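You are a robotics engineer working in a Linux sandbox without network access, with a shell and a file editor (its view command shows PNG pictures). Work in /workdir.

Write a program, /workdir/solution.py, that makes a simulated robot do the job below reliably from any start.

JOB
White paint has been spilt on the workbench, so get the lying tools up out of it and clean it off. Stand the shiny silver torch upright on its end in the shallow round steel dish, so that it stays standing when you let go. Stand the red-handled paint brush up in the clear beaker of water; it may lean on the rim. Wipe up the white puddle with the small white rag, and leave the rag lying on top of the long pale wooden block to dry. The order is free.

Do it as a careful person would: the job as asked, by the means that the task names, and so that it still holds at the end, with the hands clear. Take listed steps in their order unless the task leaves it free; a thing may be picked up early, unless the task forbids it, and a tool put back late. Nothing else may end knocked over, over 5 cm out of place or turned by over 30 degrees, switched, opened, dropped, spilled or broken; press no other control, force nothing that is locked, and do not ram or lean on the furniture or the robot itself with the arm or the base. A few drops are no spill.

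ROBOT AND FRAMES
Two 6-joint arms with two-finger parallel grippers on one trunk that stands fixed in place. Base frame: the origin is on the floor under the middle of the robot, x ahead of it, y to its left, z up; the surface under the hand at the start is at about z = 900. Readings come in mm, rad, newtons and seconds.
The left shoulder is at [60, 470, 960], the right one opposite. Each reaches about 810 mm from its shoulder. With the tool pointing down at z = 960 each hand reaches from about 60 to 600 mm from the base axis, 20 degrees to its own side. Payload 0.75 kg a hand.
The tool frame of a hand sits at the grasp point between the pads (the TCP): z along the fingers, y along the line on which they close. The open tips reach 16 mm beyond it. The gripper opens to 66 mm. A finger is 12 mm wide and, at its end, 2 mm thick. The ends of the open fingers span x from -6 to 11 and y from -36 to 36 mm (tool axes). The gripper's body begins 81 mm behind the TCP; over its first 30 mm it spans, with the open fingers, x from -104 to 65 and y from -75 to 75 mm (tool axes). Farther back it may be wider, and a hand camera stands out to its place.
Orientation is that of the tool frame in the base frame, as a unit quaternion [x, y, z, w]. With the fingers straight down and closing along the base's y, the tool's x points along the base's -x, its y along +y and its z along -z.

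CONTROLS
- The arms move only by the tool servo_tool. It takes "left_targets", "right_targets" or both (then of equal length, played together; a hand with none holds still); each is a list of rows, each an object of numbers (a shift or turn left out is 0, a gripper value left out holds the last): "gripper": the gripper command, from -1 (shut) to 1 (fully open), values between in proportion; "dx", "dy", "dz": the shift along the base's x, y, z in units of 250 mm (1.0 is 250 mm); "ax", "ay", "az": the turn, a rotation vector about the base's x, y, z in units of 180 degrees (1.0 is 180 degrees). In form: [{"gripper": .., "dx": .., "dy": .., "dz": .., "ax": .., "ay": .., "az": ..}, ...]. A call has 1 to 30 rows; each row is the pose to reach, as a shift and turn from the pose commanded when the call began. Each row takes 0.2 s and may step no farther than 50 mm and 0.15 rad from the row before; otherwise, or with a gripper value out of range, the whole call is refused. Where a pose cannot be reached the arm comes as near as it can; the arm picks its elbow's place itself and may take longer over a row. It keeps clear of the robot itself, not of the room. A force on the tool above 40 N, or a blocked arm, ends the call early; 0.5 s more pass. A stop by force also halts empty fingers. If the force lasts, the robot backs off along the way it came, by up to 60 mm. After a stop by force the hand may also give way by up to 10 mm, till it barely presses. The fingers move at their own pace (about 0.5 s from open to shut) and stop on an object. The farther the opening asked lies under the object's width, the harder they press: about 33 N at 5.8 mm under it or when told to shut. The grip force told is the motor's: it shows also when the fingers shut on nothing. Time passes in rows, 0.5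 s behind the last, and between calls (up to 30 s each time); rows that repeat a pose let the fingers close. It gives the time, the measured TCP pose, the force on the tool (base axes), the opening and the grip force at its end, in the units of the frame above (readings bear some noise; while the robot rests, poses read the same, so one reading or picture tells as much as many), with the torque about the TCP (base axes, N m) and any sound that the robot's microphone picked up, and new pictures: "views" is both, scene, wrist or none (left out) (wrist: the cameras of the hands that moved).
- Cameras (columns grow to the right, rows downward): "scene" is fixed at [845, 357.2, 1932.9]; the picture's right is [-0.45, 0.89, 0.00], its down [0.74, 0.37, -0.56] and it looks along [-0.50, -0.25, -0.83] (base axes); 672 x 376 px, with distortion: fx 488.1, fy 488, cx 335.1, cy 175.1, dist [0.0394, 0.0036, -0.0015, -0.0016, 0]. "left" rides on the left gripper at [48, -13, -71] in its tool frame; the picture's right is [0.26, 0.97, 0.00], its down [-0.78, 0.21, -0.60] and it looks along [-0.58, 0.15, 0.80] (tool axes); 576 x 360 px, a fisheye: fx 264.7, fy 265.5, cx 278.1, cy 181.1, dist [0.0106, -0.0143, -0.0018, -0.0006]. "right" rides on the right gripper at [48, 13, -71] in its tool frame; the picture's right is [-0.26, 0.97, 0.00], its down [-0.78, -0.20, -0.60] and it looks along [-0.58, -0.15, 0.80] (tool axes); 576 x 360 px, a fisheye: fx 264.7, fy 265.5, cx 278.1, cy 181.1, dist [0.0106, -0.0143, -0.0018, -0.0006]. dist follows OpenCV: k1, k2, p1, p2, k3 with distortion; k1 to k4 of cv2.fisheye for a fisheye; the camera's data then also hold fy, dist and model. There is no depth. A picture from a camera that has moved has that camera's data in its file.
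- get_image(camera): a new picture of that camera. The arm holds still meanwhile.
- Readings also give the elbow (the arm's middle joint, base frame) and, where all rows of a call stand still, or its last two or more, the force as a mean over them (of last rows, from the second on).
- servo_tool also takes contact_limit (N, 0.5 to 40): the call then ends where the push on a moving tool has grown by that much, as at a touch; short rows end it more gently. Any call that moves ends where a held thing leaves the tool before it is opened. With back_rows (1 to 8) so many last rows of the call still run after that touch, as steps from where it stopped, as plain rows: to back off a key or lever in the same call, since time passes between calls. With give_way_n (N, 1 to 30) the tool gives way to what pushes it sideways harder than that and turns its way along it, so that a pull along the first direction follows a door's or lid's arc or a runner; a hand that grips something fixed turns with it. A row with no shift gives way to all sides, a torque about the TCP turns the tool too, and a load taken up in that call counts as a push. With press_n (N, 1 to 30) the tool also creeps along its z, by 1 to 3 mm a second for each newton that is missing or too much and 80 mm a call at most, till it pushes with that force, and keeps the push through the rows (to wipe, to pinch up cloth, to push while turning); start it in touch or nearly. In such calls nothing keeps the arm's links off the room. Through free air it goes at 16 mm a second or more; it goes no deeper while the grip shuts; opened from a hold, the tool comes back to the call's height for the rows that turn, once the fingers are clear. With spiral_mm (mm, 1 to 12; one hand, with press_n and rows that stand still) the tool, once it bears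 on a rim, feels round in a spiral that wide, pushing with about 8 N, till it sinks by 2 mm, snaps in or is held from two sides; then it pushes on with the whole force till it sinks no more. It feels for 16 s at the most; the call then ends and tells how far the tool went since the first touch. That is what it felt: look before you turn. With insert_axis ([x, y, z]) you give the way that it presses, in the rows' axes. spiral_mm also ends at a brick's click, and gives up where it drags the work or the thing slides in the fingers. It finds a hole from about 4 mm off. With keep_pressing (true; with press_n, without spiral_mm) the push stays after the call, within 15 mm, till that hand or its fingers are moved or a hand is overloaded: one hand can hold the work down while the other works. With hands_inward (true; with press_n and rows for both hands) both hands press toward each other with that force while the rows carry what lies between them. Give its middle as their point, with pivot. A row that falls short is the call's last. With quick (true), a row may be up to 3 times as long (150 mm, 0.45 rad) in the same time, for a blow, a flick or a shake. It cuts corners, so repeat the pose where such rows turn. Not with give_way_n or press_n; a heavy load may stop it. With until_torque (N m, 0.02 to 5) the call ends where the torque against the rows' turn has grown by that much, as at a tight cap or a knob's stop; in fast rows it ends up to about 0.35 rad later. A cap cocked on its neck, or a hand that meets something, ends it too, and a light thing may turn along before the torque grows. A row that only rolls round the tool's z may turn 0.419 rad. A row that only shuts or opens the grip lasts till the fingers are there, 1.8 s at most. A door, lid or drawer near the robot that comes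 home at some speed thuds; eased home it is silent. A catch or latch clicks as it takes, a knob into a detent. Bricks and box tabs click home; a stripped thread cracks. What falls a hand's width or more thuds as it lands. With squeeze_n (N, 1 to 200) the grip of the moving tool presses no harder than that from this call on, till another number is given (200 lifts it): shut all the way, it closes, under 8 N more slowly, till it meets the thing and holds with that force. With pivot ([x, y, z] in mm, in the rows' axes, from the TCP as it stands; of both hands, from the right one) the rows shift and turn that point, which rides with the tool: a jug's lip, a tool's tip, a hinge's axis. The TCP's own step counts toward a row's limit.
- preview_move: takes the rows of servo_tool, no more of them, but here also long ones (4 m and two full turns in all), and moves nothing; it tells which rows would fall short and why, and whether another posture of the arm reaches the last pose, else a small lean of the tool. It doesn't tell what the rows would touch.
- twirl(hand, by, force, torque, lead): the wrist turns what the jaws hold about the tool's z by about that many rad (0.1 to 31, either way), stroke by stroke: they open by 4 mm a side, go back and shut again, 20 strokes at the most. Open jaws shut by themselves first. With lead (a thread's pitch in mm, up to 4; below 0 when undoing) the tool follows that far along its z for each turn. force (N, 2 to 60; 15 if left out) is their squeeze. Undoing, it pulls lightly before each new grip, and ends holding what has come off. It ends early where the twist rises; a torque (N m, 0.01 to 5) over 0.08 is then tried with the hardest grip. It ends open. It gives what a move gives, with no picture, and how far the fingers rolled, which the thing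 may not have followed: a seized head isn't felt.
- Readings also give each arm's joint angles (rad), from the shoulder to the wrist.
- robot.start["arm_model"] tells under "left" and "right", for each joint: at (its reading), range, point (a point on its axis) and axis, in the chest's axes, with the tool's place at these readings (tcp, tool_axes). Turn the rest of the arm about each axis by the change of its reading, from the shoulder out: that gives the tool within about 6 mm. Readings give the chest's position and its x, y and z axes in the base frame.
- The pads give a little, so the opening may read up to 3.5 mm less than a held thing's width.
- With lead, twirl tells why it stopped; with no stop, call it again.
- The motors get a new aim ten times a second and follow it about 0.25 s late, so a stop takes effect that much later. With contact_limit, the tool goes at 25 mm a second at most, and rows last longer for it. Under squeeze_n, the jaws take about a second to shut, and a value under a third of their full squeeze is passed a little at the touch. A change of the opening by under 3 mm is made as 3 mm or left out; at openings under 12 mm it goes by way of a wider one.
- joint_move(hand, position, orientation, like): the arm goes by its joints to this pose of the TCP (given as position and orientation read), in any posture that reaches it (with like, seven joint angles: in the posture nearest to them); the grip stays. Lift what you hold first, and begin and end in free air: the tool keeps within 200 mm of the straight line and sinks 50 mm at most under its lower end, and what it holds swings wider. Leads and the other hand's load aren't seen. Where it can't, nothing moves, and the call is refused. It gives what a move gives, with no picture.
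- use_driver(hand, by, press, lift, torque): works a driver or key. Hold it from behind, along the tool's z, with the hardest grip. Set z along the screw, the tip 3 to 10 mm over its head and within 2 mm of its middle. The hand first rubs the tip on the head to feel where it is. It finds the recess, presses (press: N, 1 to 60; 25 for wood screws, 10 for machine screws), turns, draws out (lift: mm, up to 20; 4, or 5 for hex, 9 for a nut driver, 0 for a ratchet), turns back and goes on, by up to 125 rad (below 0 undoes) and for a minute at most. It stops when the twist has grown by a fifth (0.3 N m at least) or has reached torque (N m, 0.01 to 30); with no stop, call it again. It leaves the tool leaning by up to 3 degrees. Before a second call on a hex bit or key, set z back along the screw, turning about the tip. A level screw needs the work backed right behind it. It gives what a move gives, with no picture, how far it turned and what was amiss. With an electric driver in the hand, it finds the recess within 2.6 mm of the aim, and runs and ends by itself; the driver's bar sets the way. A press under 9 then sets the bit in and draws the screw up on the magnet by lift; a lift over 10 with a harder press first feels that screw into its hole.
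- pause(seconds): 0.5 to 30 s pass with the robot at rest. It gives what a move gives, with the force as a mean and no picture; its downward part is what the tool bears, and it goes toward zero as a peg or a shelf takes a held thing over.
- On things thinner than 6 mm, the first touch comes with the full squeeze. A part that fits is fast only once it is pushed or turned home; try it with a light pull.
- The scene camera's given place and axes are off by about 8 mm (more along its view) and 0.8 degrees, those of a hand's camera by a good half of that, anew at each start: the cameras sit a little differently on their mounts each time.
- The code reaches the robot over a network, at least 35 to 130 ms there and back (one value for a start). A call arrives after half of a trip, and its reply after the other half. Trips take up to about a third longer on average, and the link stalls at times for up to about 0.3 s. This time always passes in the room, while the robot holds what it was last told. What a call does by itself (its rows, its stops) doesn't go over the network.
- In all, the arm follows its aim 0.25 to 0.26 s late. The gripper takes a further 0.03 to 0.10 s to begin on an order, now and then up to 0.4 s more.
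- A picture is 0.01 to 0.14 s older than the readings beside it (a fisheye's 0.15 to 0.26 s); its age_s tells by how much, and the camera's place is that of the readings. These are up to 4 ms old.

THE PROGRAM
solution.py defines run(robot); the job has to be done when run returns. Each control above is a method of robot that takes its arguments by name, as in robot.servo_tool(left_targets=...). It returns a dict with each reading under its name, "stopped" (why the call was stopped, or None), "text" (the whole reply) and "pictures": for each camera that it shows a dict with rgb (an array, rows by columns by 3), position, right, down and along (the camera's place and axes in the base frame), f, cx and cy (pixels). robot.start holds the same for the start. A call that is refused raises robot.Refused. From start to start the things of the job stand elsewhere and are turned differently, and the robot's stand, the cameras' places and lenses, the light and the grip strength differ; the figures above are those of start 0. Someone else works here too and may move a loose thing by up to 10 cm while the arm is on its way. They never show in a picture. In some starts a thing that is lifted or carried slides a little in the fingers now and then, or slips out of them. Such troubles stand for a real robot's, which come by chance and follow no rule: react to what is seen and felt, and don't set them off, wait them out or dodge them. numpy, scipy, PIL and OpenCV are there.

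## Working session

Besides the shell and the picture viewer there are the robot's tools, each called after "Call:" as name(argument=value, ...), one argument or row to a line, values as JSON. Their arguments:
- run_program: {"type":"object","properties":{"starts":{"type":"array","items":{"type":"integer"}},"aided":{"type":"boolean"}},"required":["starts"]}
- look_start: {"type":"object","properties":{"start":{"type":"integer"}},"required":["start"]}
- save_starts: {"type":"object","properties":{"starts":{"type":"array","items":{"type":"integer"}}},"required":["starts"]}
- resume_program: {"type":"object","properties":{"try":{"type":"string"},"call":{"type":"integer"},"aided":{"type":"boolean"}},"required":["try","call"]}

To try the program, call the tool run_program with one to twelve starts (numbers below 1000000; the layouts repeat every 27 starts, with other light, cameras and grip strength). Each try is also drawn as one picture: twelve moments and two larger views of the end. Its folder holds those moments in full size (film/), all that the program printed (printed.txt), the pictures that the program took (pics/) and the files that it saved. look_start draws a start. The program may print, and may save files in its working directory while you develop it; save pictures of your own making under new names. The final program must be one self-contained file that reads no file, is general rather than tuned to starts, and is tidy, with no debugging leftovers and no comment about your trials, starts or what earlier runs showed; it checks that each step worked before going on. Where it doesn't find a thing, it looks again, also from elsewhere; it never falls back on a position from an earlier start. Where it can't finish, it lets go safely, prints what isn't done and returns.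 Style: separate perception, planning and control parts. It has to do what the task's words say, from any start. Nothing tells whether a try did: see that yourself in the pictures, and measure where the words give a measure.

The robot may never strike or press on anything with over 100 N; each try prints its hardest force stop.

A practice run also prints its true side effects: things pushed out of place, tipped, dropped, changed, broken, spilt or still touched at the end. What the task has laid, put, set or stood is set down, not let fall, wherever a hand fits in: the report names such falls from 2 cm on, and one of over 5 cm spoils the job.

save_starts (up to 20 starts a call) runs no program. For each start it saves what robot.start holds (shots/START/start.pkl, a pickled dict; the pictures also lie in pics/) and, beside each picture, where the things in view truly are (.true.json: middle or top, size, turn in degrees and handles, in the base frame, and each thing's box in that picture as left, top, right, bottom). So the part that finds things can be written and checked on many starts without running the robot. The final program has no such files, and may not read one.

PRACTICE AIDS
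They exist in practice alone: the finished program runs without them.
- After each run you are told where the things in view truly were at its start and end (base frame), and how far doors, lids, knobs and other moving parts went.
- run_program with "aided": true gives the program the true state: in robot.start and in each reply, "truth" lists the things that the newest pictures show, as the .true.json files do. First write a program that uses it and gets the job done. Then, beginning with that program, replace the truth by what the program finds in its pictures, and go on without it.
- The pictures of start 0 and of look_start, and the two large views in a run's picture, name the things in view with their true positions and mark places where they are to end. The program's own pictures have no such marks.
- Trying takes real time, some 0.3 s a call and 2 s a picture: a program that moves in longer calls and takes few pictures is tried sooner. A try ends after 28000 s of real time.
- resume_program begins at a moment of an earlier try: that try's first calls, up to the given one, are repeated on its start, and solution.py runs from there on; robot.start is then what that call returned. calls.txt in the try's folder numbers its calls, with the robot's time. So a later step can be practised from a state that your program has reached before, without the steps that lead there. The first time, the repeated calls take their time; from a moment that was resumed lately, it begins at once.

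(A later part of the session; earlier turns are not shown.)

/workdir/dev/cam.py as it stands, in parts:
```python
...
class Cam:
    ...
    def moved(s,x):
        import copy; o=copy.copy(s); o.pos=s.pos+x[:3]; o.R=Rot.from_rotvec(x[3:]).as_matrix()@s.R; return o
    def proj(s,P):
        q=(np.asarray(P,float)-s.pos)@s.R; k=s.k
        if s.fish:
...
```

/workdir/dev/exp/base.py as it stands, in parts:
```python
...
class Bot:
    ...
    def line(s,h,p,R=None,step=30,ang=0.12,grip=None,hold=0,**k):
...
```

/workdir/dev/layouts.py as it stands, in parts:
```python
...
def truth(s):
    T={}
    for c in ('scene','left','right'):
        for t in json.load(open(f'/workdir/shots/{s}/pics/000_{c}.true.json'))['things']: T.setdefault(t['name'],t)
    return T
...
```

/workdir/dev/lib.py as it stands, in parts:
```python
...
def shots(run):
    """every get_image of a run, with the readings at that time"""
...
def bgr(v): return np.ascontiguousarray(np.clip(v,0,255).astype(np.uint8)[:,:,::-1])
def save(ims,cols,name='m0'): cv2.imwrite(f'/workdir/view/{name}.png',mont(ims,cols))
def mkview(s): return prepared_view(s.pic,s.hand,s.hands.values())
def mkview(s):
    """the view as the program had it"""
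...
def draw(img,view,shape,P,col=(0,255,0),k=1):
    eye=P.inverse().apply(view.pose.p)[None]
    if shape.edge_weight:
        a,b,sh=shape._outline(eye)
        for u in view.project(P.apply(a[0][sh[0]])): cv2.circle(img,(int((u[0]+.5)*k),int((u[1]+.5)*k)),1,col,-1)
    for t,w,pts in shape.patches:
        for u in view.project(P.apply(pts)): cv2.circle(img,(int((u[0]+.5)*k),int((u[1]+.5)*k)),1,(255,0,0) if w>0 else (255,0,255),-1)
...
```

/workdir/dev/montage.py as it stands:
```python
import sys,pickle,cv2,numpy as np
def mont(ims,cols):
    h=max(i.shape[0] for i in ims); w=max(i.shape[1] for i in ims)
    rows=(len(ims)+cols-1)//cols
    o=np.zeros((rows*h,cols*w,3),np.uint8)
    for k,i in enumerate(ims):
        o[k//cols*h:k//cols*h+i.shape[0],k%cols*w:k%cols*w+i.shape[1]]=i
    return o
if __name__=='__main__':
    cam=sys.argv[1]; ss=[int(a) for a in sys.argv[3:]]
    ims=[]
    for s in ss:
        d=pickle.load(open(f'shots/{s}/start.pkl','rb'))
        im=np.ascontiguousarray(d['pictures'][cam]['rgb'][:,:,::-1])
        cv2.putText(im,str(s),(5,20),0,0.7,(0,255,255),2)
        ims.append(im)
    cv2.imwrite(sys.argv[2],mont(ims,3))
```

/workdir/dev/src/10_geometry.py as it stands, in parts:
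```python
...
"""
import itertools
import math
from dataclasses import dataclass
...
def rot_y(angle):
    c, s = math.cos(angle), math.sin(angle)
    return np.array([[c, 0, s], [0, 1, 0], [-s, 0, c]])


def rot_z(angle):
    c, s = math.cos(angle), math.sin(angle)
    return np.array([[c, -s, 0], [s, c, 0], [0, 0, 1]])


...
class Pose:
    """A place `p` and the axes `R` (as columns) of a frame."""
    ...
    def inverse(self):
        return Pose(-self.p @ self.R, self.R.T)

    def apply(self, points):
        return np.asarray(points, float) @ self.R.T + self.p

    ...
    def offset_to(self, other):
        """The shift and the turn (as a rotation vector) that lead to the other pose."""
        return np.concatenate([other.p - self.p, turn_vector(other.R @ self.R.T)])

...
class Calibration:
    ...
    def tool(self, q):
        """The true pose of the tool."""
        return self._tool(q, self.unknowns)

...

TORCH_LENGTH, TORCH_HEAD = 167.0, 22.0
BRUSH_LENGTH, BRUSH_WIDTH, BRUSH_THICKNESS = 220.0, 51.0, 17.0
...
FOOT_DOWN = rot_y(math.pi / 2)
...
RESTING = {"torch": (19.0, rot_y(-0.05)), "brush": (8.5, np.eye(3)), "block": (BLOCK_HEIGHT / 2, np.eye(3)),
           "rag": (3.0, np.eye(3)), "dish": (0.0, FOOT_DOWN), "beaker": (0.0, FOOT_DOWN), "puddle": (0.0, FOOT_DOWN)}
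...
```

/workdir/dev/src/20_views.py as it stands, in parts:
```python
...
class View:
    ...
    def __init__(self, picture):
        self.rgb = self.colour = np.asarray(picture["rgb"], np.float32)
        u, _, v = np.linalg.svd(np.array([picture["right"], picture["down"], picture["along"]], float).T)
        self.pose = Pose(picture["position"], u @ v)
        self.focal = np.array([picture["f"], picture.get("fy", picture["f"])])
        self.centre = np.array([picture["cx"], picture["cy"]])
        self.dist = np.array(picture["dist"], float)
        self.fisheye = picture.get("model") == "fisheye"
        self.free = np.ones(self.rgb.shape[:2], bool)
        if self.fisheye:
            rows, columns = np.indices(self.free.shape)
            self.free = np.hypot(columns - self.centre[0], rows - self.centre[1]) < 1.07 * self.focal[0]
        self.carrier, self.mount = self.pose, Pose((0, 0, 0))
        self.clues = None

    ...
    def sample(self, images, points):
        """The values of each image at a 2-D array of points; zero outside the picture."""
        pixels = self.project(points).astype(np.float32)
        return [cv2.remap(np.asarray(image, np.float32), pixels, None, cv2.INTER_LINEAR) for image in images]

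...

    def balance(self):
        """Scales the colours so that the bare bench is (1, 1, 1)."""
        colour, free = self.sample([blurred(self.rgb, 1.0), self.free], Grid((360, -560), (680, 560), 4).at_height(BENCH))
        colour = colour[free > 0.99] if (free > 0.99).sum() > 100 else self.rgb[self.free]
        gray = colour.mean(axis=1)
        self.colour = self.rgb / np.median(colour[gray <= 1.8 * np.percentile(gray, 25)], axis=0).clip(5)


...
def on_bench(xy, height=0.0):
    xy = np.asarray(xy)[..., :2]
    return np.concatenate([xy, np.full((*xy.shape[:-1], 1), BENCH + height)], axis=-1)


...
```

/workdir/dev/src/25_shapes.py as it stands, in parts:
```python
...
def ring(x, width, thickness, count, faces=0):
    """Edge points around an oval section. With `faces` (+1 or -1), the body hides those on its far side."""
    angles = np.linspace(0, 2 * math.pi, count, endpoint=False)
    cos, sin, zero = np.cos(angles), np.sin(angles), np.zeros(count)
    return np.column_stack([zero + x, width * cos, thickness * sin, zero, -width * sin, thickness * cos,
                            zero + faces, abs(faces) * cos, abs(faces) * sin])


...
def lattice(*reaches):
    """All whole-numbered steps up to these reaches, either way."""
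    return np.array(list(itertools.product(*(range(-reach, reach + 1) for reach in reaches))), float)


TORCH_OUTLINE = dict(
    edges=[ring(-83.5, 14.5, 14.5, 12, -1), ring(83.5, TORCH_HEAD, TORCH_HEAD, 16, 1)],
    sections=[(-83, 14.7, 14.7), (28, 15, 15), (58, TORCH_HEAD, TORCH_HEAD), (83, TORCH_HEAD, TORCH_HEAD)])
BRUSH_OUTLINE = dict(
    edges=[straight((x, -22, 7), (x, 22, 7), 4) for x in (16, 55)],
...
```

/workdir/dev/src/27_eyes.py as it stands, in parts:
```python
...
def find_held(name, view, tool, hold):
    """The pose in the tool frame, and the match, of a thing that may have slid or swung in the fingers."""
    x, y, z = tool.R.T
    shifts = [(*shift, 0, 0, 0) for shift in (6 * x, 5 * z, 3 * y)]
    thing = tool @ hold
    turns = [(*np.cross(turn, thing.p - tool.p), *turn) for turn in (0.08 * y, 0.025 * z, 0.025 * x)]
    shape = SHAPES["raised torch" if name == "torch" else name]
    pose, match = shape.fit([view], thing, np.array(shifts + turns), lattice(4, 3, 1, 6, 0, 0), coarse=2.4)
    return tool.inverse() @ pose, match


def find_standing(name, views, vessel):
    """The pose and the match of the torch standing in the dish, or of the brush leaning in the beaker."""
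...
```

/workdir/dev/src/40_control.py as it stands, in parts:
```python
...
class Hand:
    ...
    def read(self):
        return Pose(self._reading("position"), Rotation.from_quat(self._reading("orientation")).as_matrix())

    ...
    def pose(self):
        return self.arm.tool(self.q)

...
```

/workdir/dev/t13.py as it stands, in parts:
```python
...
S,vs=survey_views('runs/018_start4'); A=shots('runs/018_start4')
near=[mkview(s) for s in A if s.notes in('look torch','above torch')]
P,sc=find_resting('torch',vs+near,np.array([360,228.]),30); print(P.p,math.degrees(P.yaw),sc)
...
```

```bash
cd /workdir && python - <<'E'
import re
p='dev/src/25_shapes.py'; s=open(p).read()
old=s[s.index('TORCH_OUTLINE = dict('):s.index('BRUSH_OUTLINE = dict(')]
new='''TORCH_OUTLINE = dict(
    edges=[ring(-79, 13.5, 13.5, 12, -1), ring(83, TORCH_HEAD, TORCH_HEAD, 16, 1), ring(56, TORCH_HEAD, TORCH_HEAD, 10, 1)],
    sections=[(-78, 14.4, 14.4), (10, 14.5, 14.5), (30, 15, 15), (45, TORCH_HEAD, TORCH_HEAD), (83, TORCH_HEAD, TORCH_HEAD)])
'''
s=s.replace(old,new); open(p,'w').write(s)
p='dev/src/10_geometry.py'; s=open(p).read()
s=s.replace("TORCH_LENGTH, TORCH_HEAD = 167.0, 22.0","TORCH_LENGTH, TORCH_HEAD = 167.0, 21.0"); open(p,'w').write(s)
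E
cat > dev/t12.py <<'E'
exec(open('/workdir/dev/lib.py').read())
ims=[]; off=np.array([5.5,-2,0])
S=shots('runs/018_start4')
for s in S:
    if s.notes in('shut torch','lifted torch','short of dish','hover dish','away','shut brush'):
        v=mkview(s)
        im=cv2.resize(bgr(v.rgb*(0.6+0.4*v.free[...,None])*1.3),None,fx=1.7,fy=1.7,interpolation=cv2.INTER_CUBIC); ims.append(im[:,210:770])
save(ims,3)
E
python dev/t12.py
```

```text
(no output)
```

View /workdir/view/m0.png

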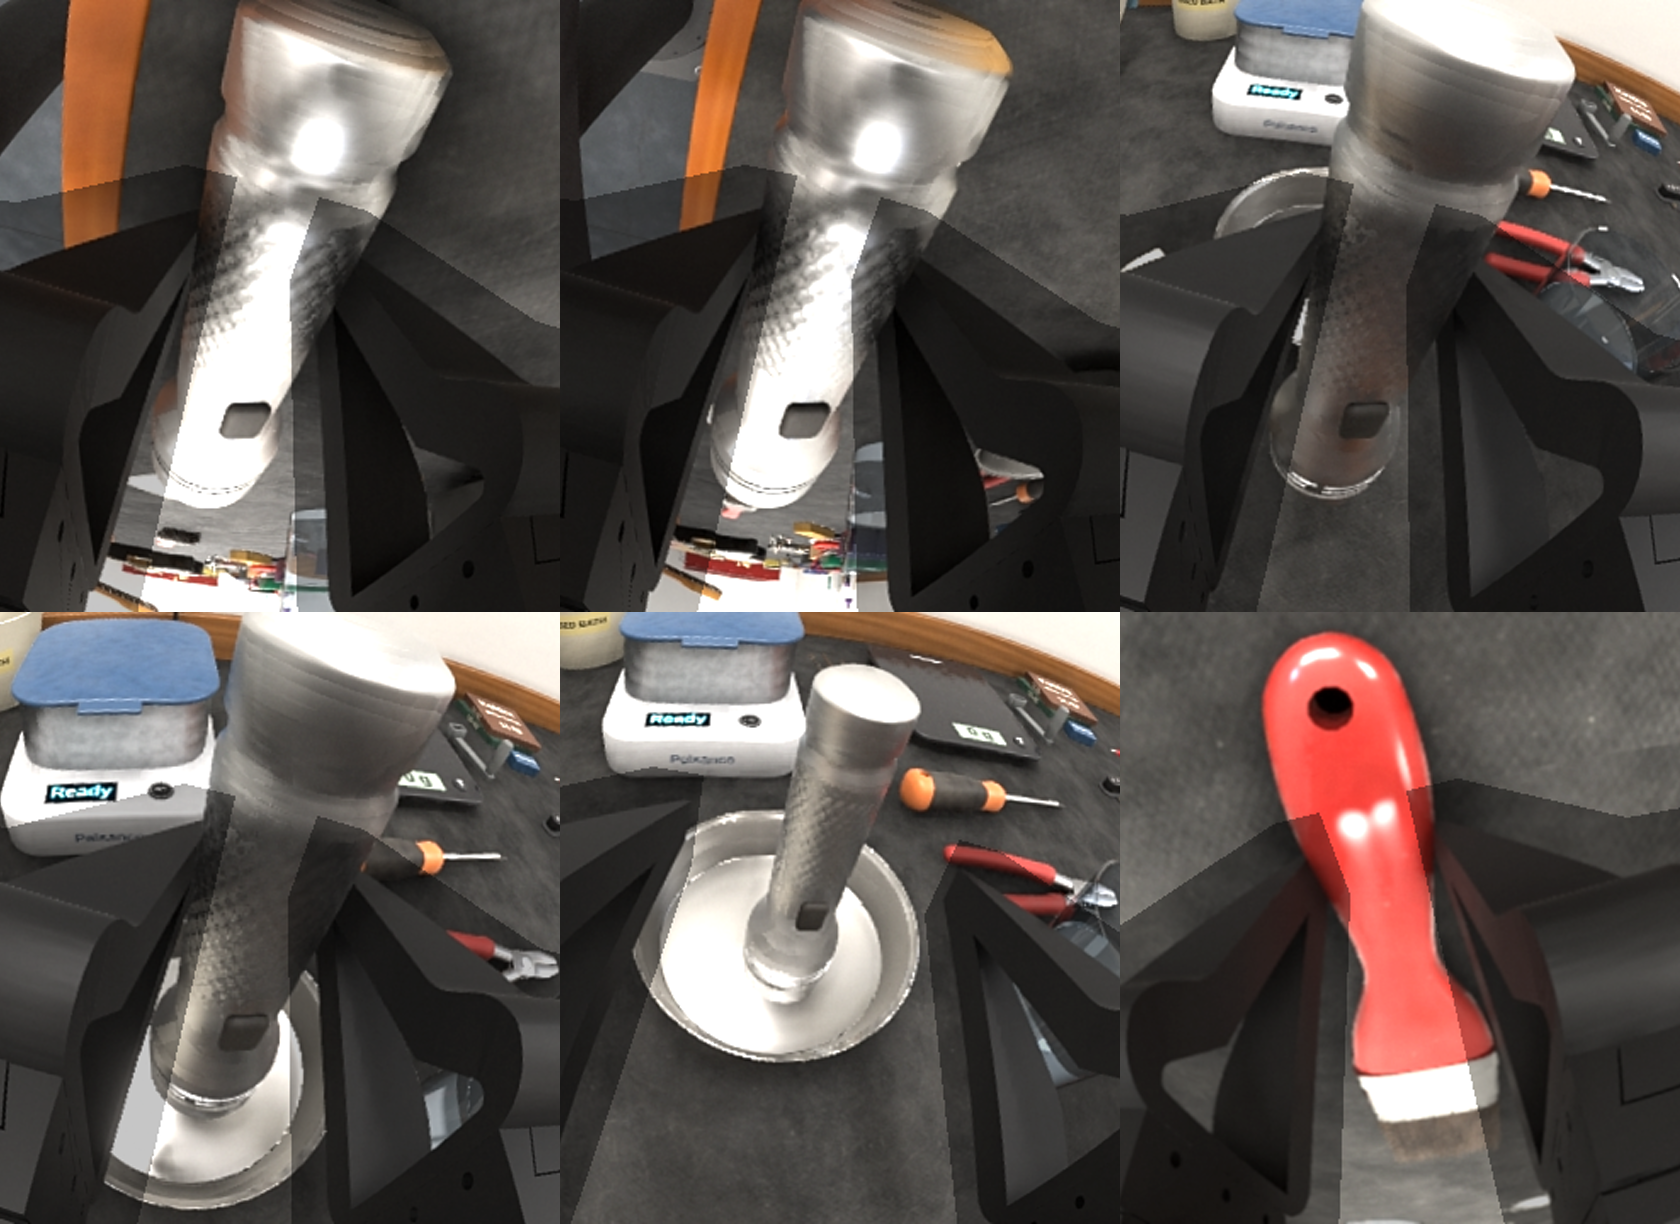

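```bash
cd /workdir && python - <<'E'
p='dev/src/20_views.py'; s=open(p).read()
s=s.replace('''        self.free = np.ones(self.rgb.shape[:2], bool)
        if self.fisheye:
            rows, columns = np.indices(self.free.shape)
            self.free = np.hypot(columns - self.centre[0], rows - self.centre[1]) < 1.07 * self.focal[0]
''','''        rows, columns = np.indices(self.rgb.shape[:2])
        self.lit = np.hypot(columns - self.centre[0], rows - self.centre[1]) < 1.07 * self.focal[0]
        self.free = self.lit.copy()
''')
s=s.replace('''    def balance(self):''','''    def unmasked(self):
        """The same view with nothing hidden, for what lies between the fingers."""
        view = copy.copy(self)
        view.free, view.clues = self.lit, None
        return view

    def balance(self):''')
open(p,'w').write(s)
p='dev/src/10_geometry.py'; s=open(p).read()
s=s.replace("import itertools\n","import copy\nimport itertools\n"); open(p,'w').write(s)
p='dev/src/27_eyes.py'; s=open(p).read()
s=s.replace("shape.fit([view], thing, np.array(shifts + turns), lattice(4, 3, 1, 6, 0, 0), coarse=2.4)","shape.fit([view.unmasked()], thing, np.array(shifts + turns), lattice(5, 3, 1, 8, 0, 0), coarse=COARSE)")
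s=s.replace("(6 * x, 5 * z, 3 * y)","(4 * x, 3 * z, 2 * y)").replace("(0.08 * y, 0.025 * z, 0.025 * x)","(0.05 * y, 0.02 * z, 0.02 * x)")
open(p,'w').write(s)
E
cat > dev/t11.py <<'E'
exec(open('/workdir/dev/lib.py').read())
S=shots('runs/018_start4')
for COARSE in (1.0,1.6,2.4):
  ims=[]
  for s in S:
    if s.notes in('shut torch','lifted torch','short of dish','hover dish','shut brush'):
        v=mkview(s); tool=s.hand.pose; n='brush' if 'brush' in s.notes else 'torch'
        if s.notes.startswith('shut'):
            t=s.truth[n]; hold=tool.inverse()@Pose(np.array(t['centre'])+(5.5,-2.5,0),rot_z(math.radians(t['yaw']))@RESTING[n][1])
        t0=time.time(); h,sc=find_held(n,v,tool,hold)
        print(COARSE,s.notes,hold.p,h.p,np.degrees(hold.offset_to(h)[3:]),'%.2f %.1fs'%(sc,time.time()-t0),(tool@h).p-s.truth[n]['centre'],'tilt %.1f'%math.degrees(math.asin(-(tool@h).R[2,0])),s.truth[n]['tilt'])
        im=cv2.resize(bgr(v.rgb*1.2),None,fx=1.7,fy=1.7,interpolation=cv2.INTER_CUBIC); draw(im,v,SHAPES['raised torch' if n=='torch' else n],tool@h,k=1.7); ims.append(im[:,210:770])
    if s.notes in('away','watch check torch'):
        v=mkview(s); P,sc=find_standing('torch',[v],Pose((592,97,900))); print(s.cam,s.notes,P.p-s.truth['torch']['centre'],'%.2f'%sc)
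        if s.notes=='away': im=cv2.resize(bgr(v.rgb*1.2),None,fx=1.7,fy=1.7,interpolation=cv2.INTER_CUBIC); draw(im,v,SHAPES['raised torch'],P,k=1.7); ims.append(im[:,210:770])
  if COARSE==1.6: save(ims,3)
E
python dev/t11.py
```

```text
1.0 shut torch [-25.3  -0.3   5.3] [-15.    0.1   4.9] [ 1.2 -0.5 -0.8] 0.49 0.2s [ 5.3  7.5 -2.7] tilt -3.3 5
1.0 lifted torch [-25.3  -0.3   5.3] [-14.5   0.3   4. ] [ 0.4 -0.4 -0.4] 0.46 0.2s [ 4.6  8.2 -1.5] tilt -2.2 5
1.0 short of dish [-25.3  -0.3   5.3] [-4.   1.9  0.7] [ 0.2 -0.5  0.1] 0.35 0.2s [ 9.5 -2.5 19.5] tilt 83.5 87
1.0 hover dish [-25.3  -0.3   5.3] [-4.6  1.   0.2] [ 0.4 -2.1  0.9] 0.36 0.2s [ 7.  -3.2 20.4] tilt 82.8 88
left away [ 8.7 -3.2  0. ] 0.33
left watch check torch [ 4.7 -0.1  0. ] 0.23
1.0 shut brush [-55.9  -1.1  16.5] [-56.2  -2.3  13.2] [ 0.3 -1.8 -0.1] 0.77 0.2s [ 6.7 -2.4  3.3] tilt -1.8 1
1.6 shut torch [-25.3  -0.3   5.3] [-14.9   0.2   5. ] [ 0.2 -0.5 -0.6] 0.48 0.2s [ 5.4  7.5 -2.8] tilt -3.4 5
1.6 lifted torch [-25.3  -0.3   5.3] [-14.5   0.3   4. ] [ 0.4 -0.4 -0.4] 0.46 0.2s [ 4.6  8.2 -1.5] tilt -2.2 5
1.6 short of dish [-25.3  -0.3   5.3] [-5.3  2.3  2.3] [ 1.5 -1.2  0.1] 0.33 0.2s [10.5 -3.1 17.8] tilt 82.9 87
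1.6 hover dish [-25.3  -0.3   5.3] [-12.9   1.8   3.6] [-0.2 -0.5  0. ] 0.39 0.2s [ 7.2 -3.8 11.5] tilt 84.5 88
left away [ 8.7 -3.2  0. ] 0.33
left watch check torch [ 4.7 -0.1  0. ] 0.23
1.6 shut brush [-55.9  -1.1  16.5] [-56.   -2.3  12.9] [ 0.4 -1.8 -0. ] 0.77 0.2s [ 6.7 -2.6  3.6] tilt -1.8 1
2.4 shut torch [-25.3  -0.3   5.3] [-24.4   0.7   8.2] [-0.1  0.5 -0.8] 0.48 0.2s [ 6.5 -2.4 -3.1] tilt -2.4 5
2.4 lifted torch [-25.3  -0.3   5.3] [-15.    0.4   4.5] [ 0.3 -0.6 -0.4] 0.45 0.2s [ 4.8  7.6 -1.8] tilt -2.4 5
2.4 short of dish [-25.3  -0.3   5.3] [-23.7   2.9   7.6] [ 0.1  1.3 -0.7] 0.32 0.2s [ 8.9 -3.2 -1.3] tilt 85.1 87
2.4 hover dish [-25.3  -0.3   5.3] [-13.    1.7   3.5] [ 0.2 -0.6  0. ] 0.38 0.2s [ 7.2 -3.7 11.4] tilt 84.5 88
left away [ 8.7 -3.2  0. ] 0.33
left watch check torch [ 4.7 -0.1  0. ] 0.23
2.4 shut brush [-55.9  -1.1  16.5] [-56.2  -2.3  13.2] [ 2.3 -1.7 -0.2] 0.77 0.2s [ 6.7 -2.4  3.3] tilt -1.8 1
```

View /workdir/view/m0.png

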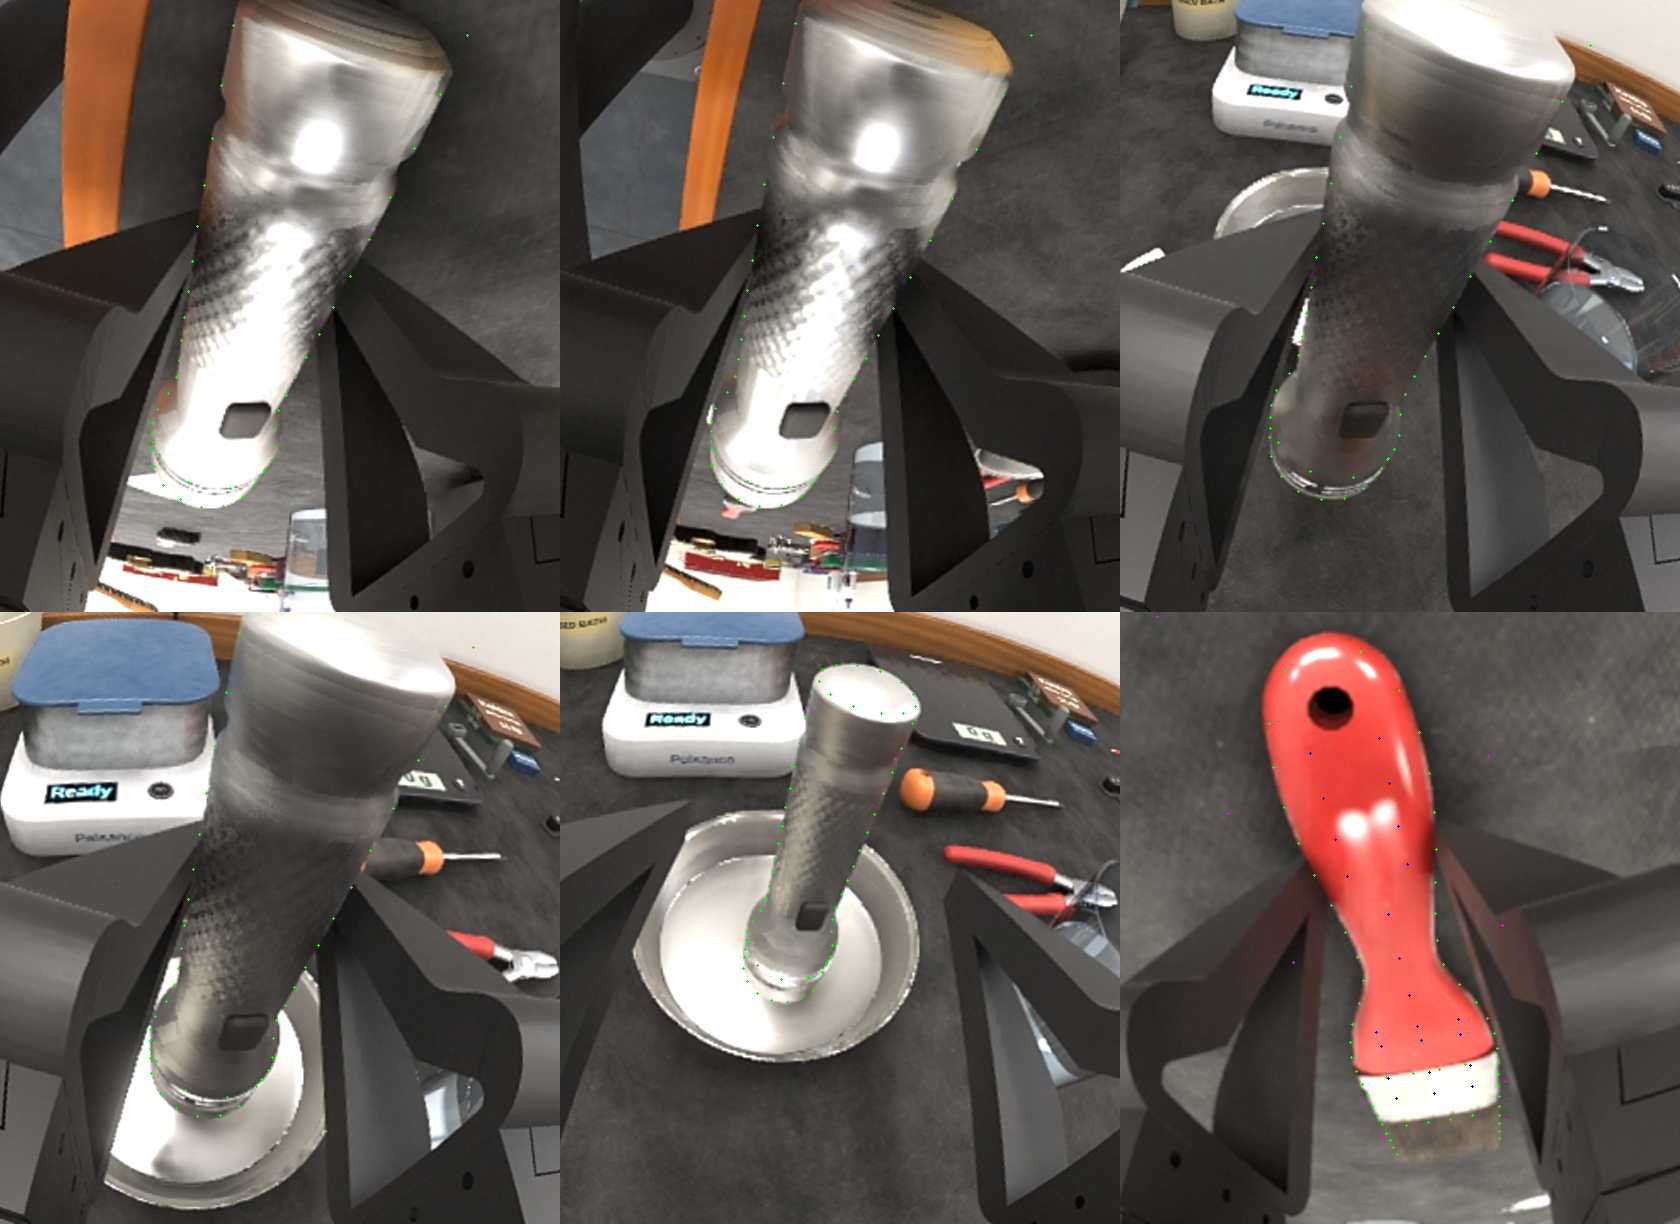

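```bash
cd /workdir && cat > dev/t12.py <<'E'
exec(open('/workdir/dev/lib.py').read())
ims=[]; off=np.array([5.5,-2.3,0])
S=shots('runs/018_start4')
def prof(s): return np.interp(s,[-84,10,30,45,84],[14.4,14.5,15,21,21])
for s in S:
    if s.notes in('look torch','above torch','shut torch','away','hover dish'):
        v=mkview(s); t=s.truth['torch']
        if s.notes=='away': P=Pose(np.array(t['centre'])+off,FOOT_DOWN)
        elif s.notes=='hover dish': P=s.hand.pose@hold
        else: P=Pose(on_bench(np.array(t['centre'])+off,19),rot_z(math.radians(t['yaw']))@rot_y(-0.05))
        if s.notes=='shut torch': hold=s.hand.pose.inverse()@P
        eye=P.inverse().apply(v.pose.p); a0=math.atan2(eye[2],eye[1])
        ss=np.arange(-100,100,0.125); an=np.linspace(-1.2,1.2,70)+a0
        pts=np.stack([ss[None]+0*an[:,None],prof(ss)[None]*np.cos(an)[:,None],prof(ss)[None]*np.sin(an)[:,None]],-1)
        im=bgr(v.sample([v.rgb],P.apply(pts))[0])
        # plane through the axis, facing the camera
        w=np.arange(-28,28,0.25); side=np.array([0,-math.sin(a0),math.cos(a0)])
        pts=ss[None,:,None]*np.array([1,0,0])+w[:,None,None]*side
        im2=bgr(v.sample([v.rgb*1.2],P.apply(pts))[0])
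        im=np.vstack([im,im2[::2]])
        for k in range(-90,100,10): cv2.line(im,(int((k+100)*8),66),(int((k+100)*8),74),(0,255,0)); cv2.putText(im,str(k),(int((k+100)*8)-10,86),0,.4,(0,255,0))
        cv2.putText(im,s.notes+' eye%s'%eye.round(),(2,180),0,.45,(0,255,255)); ims.append(im)
cv2.imwrite('view/m0.png',np.vstack(ims))
E
python dev/t12.py
```

```text
(no output)
```

View /workdir/view/m0.png

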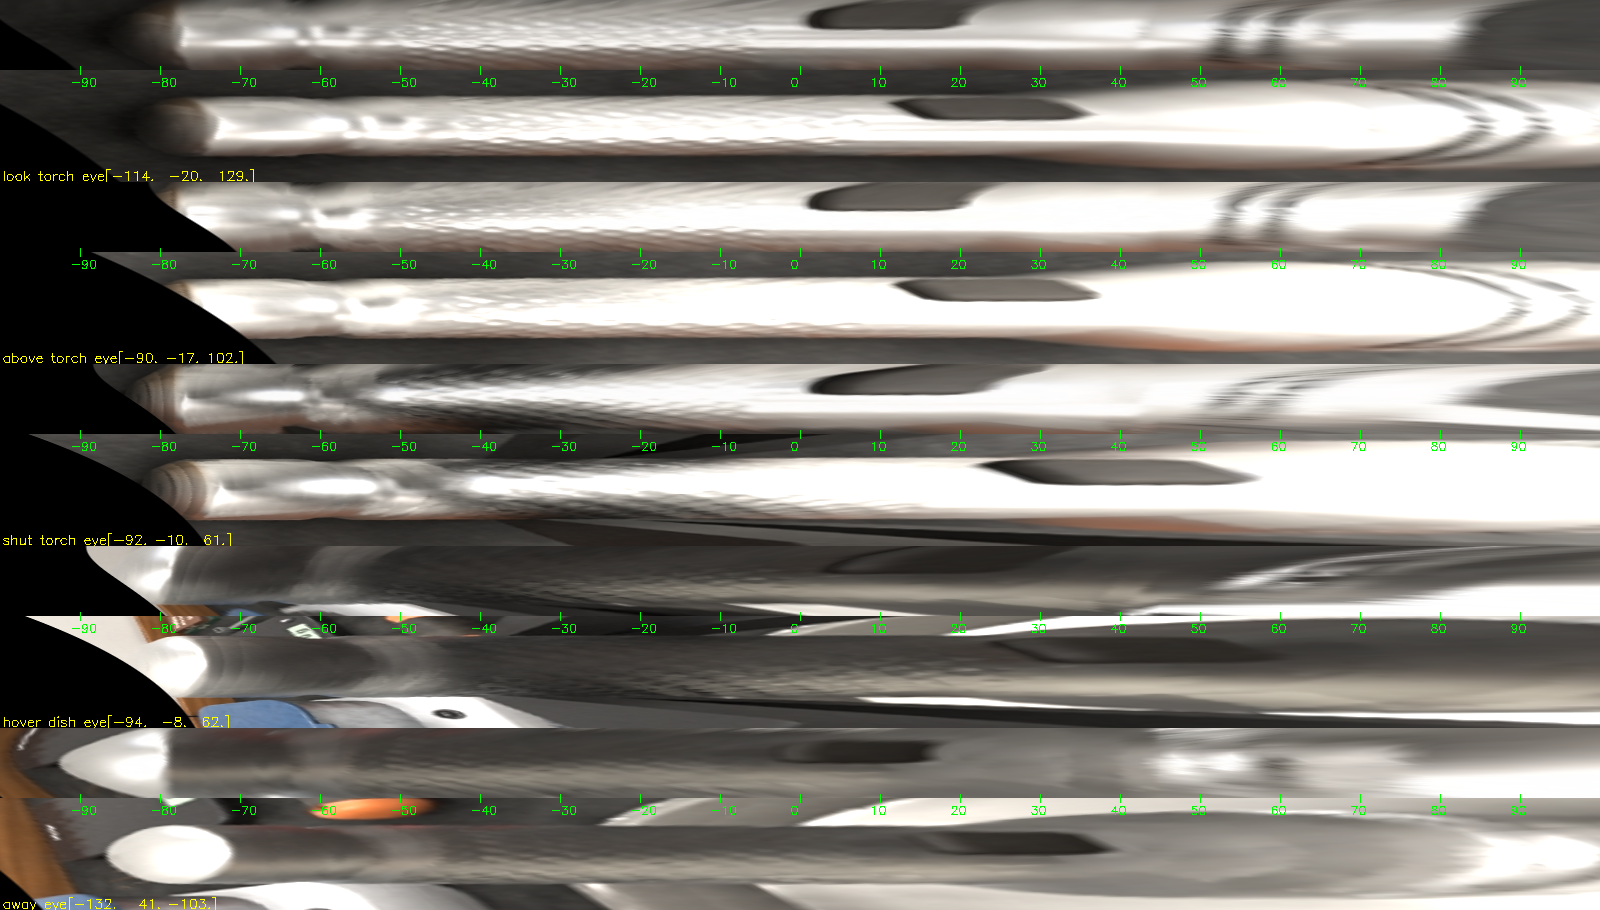

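```bash
cd /workdir && python - <<'E'
p='dev/src/25_shapes.py'; s=open(p).read()
old=s[s.index('TORCH_OUTLINE = dict('):s.index('BRUSH_OUTLINE = dict(')]
new='''TORCH_OUTLINE = dict(
    edges=[ring(-78, 14.2, 14.2, 36, -1), ring(53, TORCH_HEAD, TORCH_HEAD, 14, 1), ring(83, TORCH_HEAD, TORCH_HEAD, 14, 1)],
    sections=[(-78, 14.4, 14.4), (10, 14.5, 14.5), (30, 15, 15), (45, TORCH_HEAD, TORCH_HEAD), (83, TORCH_HEAD, TORCH_HEAD)])
'''
s=s.replace(old,new); open(p,'w').write(s)
E
python dev/t11.py
```

```text
1.0 shut torch [-25.3  -0.3   5.3] [-23.3   0.7   8.1] [-0.2  0.5 -0.8] 0.46 0.2s [ 6.5 -1.4 -3.2] tilt -2.4 5
1.0 lifted torch [-25.3  -0.3   5.3] [-24.1   1.2   8.3] [ 0.2 -0.9 -0.1] 0.38 0.2s [ 6.1 -2.2 -2.9] tilt -2.7 5
1.0 short of dish [-25.3  -0.3   5.3] [-22.1   2.8   6.7] [-1.3  1.6 -0.2] 0.35 0.2s [ 8.7 -3.1  0.5] tilt 85.5 87
1.0 hover dish [-25.3  -0.3   5.3] [-23.1   2.1   6.8] [-0.3  0.4  0.1] 0.38 0.3s [ 6.9 -3.7  0.7] tilt 85.4 88
left away [ 7.5 -2.9  0. ] 0.35
left watch check torch [ 9.8 -4.   0. ] 0.29
1.0 shut brush [-55.9  -1.1  16.5] [-56.2  -2.3  13.2] [ 0.3 -1.8 -0.1] 0.77 0.2s [ 6.7 -2.4  3.3] tilt -1.8 1
1.6 shut torch [-25.3  -0.3   5.3] [-23.5   0.6   7.9] [-1.5  0.4 -0.4] 0.46 0.2s [ 6.3 -1.4 -3. ] tilt -2.5 5
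1.6 lifted torch [-25.3  -0.3   5.3] [-23.1   0.9   7.2] [ 1.   0.5 -1.1] 0.42 0.2s [ 5.8 -0.9 -2.1] tilt -1.3 5
1.6 short of dish [-25.3  -0.3   5.3] [-22.2   2.9   6.6] [-0.6  1.5 -0.6] 0.35 0.2s [ 8.5 -3.2  0.4] tilt 85.3 87
1.6 hover dish [-25.3  -0.3   5.3] [-23.2   2.1   6.6] [ 0.2  0.3 -0.1] 0.38 0.2s [ 6.7 -3.6  0.8] tilt 85.3 88
left away [ 7.5 -2.9  0. ] 0.35
left watch check torch [ 9.8 -4.   0. ] 0.29
1.6 shut brush [-55.9  -1.1  16.5] [-56.   -2.3  12.9] [ 0.4 -1.8 -0. ] 0.77 0.2s [ 6.7 -2.6  3.6] tilt -1.8 1
2.4 shut torch [-25.3  -0.3   5.3] [-23.6   0.5   8.2] [-0.5  0.1 -0.3] 0.45 0.2s [ 6.3 -1.6 -3.3] tilt -2.8 5
2.4 lifted torch [-25.3  -0.3   5.3] [-23.6   1.    7.8] [-1.  -0.1 -0.2] 0.41 0.2s [ 5.9 -1.5 -2.5] tilt -2.0 5
2.4 short of dish [-25.3  -0.3   5.3] [-22.2   2.6   6.6] [ 1.3  1.4 -0.8] 0.36 0.2s [ 8.6 -2.9  0.4] tilt 85.4 87
2.4 hover dish [-25.3  -0.3   5.3] [-23.2   2.1   6.6] [ 0.2  0.3 -0.1] 0.40 0.3s [ 6.7 -3.6  0.8] tilt 85.3 88
left away [ 7.5 -2.9  0. ] 0.35
left watch check torch [ 9.8 -4.   0. ] 0.29
2.4 shut brush [-55.9  -1.1  16.5] [-56.2  -2.3  13.2] [ 2.3 -1.7 -0.2] 0.77 0.2s [ 6.7 -2.4  3.3] tilt -1.8 1
```

```bash
cd /workdir && sed -i 's/coarse=COARSE/coarse=2.0/' dev/src/27_eyes.py && cat dev/exp/w1.py dev/exp/w3.py | cut -c1-200; for r in 019 020 021 022 023; do echo == $r; cat runs/${r}_start4/printed.txt | cut -c1-160 | head -24; done
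```

```text
def run(robot):
    old = pickle.load(open('/workdir/runs/018_start4/log.pkl', 'rb'))
    job = Job(robot); hand, other = job.hands['left'], job.hands['right']
    ex = old[130][3]
    for s in SIDES: job.hands[s].arm.unknowns = ex['unknowns'][s]
    job.link.rest()
    R = arm_shape('left', hand.q)[2].R
    P0 = hand.pose
    print('P0', P0.p, P0.R, hand.gap, hand.squeeze)
    pics = []
    def look(tag):
        job.link.rest(1.0)
        v = View(job.link.picture('right')); v.pose = Pose(*ex['pose']); v.balance()
        g = Grid((270, -190), (470, 60), 0.5)
        o = v.sample([v.colour], g.at_height(BENCH))[0]
        b = o[..., 2]; sel = (g.xy[..., 0] > 318)
        white, film = (b > 3) & sel, (b > 1.55) & (b <= 3) & sel
        c = g.xy[white].mean(axis=0) if white.any() else None
        print(tag, 't', job.link.readings['clock'], 'white', white.sum() / 4, 'film', film.sum() / 4, c, hand.gap, hand.squeeze)
        cv2.imwrite('o%02d_%s.png' % (len(pics), tag), np.clip(o * 55, 0, 255).astype(np.uint8)[..., ::-1]); pics.append(tag)
        return c
    yaw = bearing(P0.R[:, 2]); u, w = heading(yaw), heading(yaw + math.pi / 2)
    z = P0.p[2] - 70
    def at(c, a, b, h=0):
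        p = np.array([c[0], c[1], z + h]) + u * a + w * b - P0.R[:, 2] * (16, 16, 0)
        return Pose(p, P0.R)
    def away():
        hand.slide(hand.pose.shifted(50 * UP), step=20); hand.slide(at((358, -48), -120, 40, 110), step=30)
    def strokes(c, pts, step=4):
        hand.slide(at(c, *pts[0], 40), step=30); hand.settle(at(c, *pts[0], 40))
        t = hand.touch_down(at(c, *pts[0]), 6); zz = hand.pose.p[2] - z; last = hand.pose
        print('touch', t, zz)
        for a, b in pts[1:]:
            hand.rub(last, at(c, a, b, zz - 2), step=step); last = at(c, a, b, zz - 2)
    try:
        away(); c = look('base')
        strokes(c, [(0, -50), (0, 50), (0, -50), (15, -50), (15, 50), (-15, 50), (-15, -50), (0, -50), (0, 50)]); away(); c = look('more') 
        strokes(c, [(0, -50), (0, 50), (0, -50), (15, -50), (15, 50), (-15, 50), (-15, -50), (0, -50), (0, 50)]); away(); c = look('more2')
        clean = (420, 20)
        hand.slide(at(clean, 0, 0, 50), step=30)
        job.link.call('servo_tool', left_targets=[{'gripper': -1}] * 5, squeeze_n=200); print(hand.gap, hand.squeeze)
        job.link.call('servo_tool', left_targets=[{'gripper': -1}] * 5); print(hand.gap, hand.squeeze)
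        job.link.rest(10); print(hand.gap, hand.squeeze)
        away(); look('squeezed')
        hand.slide(at(clean, 0, 0, 30), step=30); hand.slide(at(clean, 0, 0, -12), step=3); print(hand._reading('wrist_force'), hand.gap, hand.squeeze); job.link.rest(10)
        away(); look('pressed')
        hand.grip(11)
        strokes(c, [(0, -50), (0, 50), (0, -50), (15, -50), (15, 50), (-15, 50), (-15, -50), (0, -50), (0, 50)]); away(); c = look('after')
    except Exception: print(traceback.format_exc())

def run(robot):
    old = pickle.load(open('/workdir/runs/018_start4/log.pkl', 'rb'))
    job = Job(robot); hand, other = job.hands['left'], job.hands['right']
    ex = old[130][3]
    for s in SIDES: job.hands[s].arm.unknowns = ex['unknowns'][s]
    job.link.rest()
    try:
        if hand.gap < 20: hand.slide(hand.pose.shifted(np.array([0, 150, 60])), step=30)
        y = -135 if hand.gap < 20 else -115
        P = Pose((368, y, 990), pointing(math.pi / 2, 1.13))
        job.go(other, P); other.settle(P)
        for z in (945, 932):
            other.settle(Pose((368, y, z), P.R)); job.link.rest(); job.link.picture('right'); print(other.pose.p, other._reading('wrist_force'))
    except Exception: print(traceback.format_exc())
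== 019
P0 [301.6 -53.1 984.3] [[-0.2  1.   0.2]
 [ 0.7  0.3 -0.6]
 [-0.6 -0.  -0.8]] 10.5 0.9
base t 200.5 white 1276.5 film 1475.0 [363.4 -84.7] 10.5 1.6
touch 9.39582033400211 3.1743525496826805
more t 248.9 white 922.75 film 2236.75 [365.2 -92. ] 10.5 0.6
touch 9.063556165076761 2.804913399801876
more2 t 298.6 white 1021.0 film 2717.0 [362.9 -93.2] 10.5 0.5
6.3 17.5
6.3 17.4
6.3 17.4
squeezed t 322.4 white 949.75 film 2661.0 [361.9 -93.4] 6.3 18.1
[-2.4  8.2 23.7] 6.3 17.3
pressed t 342.0 white 948.5 film 2628.5 [361.9 -93.7] 6.3 17.1
touch 9.09049658476988 5.343250070716181
after t 399.0 white 963.25 film 2412.75 [361.4 -97.1] 11.2 0.2
== 020
P0 [301.6 -53.1 984.3] [[-0.2  1.   0.2]
 [ 0.7  0.3 -0.6]
 [-0.6 -0.  -0.8]] 10.5 0.9
base t 200.7 white 1244.0 film 1500.0 [363.6 -84.6] 10.5 1.6
rag [394.0, 40.0, 905.0] [[364.  75. 903.]
 [382.   5. 903.]
 [421.   5. 903.]
 [404.  79. 903.]] [402.   7. 905.]
9.704827812353415
10.5 1.2
touch 8.488566210026875 4.7679548354633425
end t 262.4 white 1117.25 film 1423.0 [361.1 -85.6] 10.5 0.3
rag [390.0, 60.0, 907.0] [[362.  69. 903.]
 [392.  31. 902.]
 [408.  23. 903.]
 [405.  72. 903.]] [377.9  91.8 907.4]
9.317800276906155
10.8 0.0
touch 9.990801825382505 5.468082940065074
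end t 329.8 white 1275.5 film 2172.5 [367.  -70.9] 10.8 0.0
== 021
[ 368.4 -135.4  944.8] [-9.4 -5.1  1.1]
[ 366.4 -135.1  933.2] [-0.9  1.4  4.4]
== 022
[ 366.8 -115.7  942.9] [ 0.  -1.4  2.8]
[ 368.3 -116.5  930.3] [0.4 0.4 4.9]
== 023
P0 [301.6 -53.1 984.3] [[-0.2  1.   0.2]
 [ 0.7  0.3 -0.6]
 [-0.6 -0.  -0.8]] 10.5 0.9
base t 200.5 white 1245.5 film 1502.5 [363.6 -84.6] 10.5 1.6
laid t 216.4 white 285.75 film 3720.25 [355.7 -78.6] 66.1 0.0
laid30 t 248.6 white 193.5 film 3673.0 [352.1 -81.8] 66.1 0.0
rag [365.0, -105.0, 905.0] [[ 337.  -70.  903.]
 [ 355. -141.  903.]
 [ 392. -139.  903.]
 [ 377.  -66.  903.]] [ 365. -105.  905.]
10.060438418643002
10.8 0.3
lifted t 269.7 white 943.5 film 1312.5 [362.6 -82.7] 10.8 0.8
laid t 286.2 white 1398.75 film 3183.75 [361.7 -68. ] 65.8 0.1
laid30 t 318.4 white 1686.75 film 2867.0 [362.  -69.2] 65.8 0.0
rag [358.0, -85.0, 904.0] [[ 331.  -43.  903.]
 [ 345. -109.  902.]
 [ 387. -110.  903.]
 [ 373.  -42.  903.]] [358. -85. 904.]
9.646304780993432
9.1 0.6
lifted t 340.3 white 871.75 film 1416.0 [360.9 -82.9] 10.1 1.2
```

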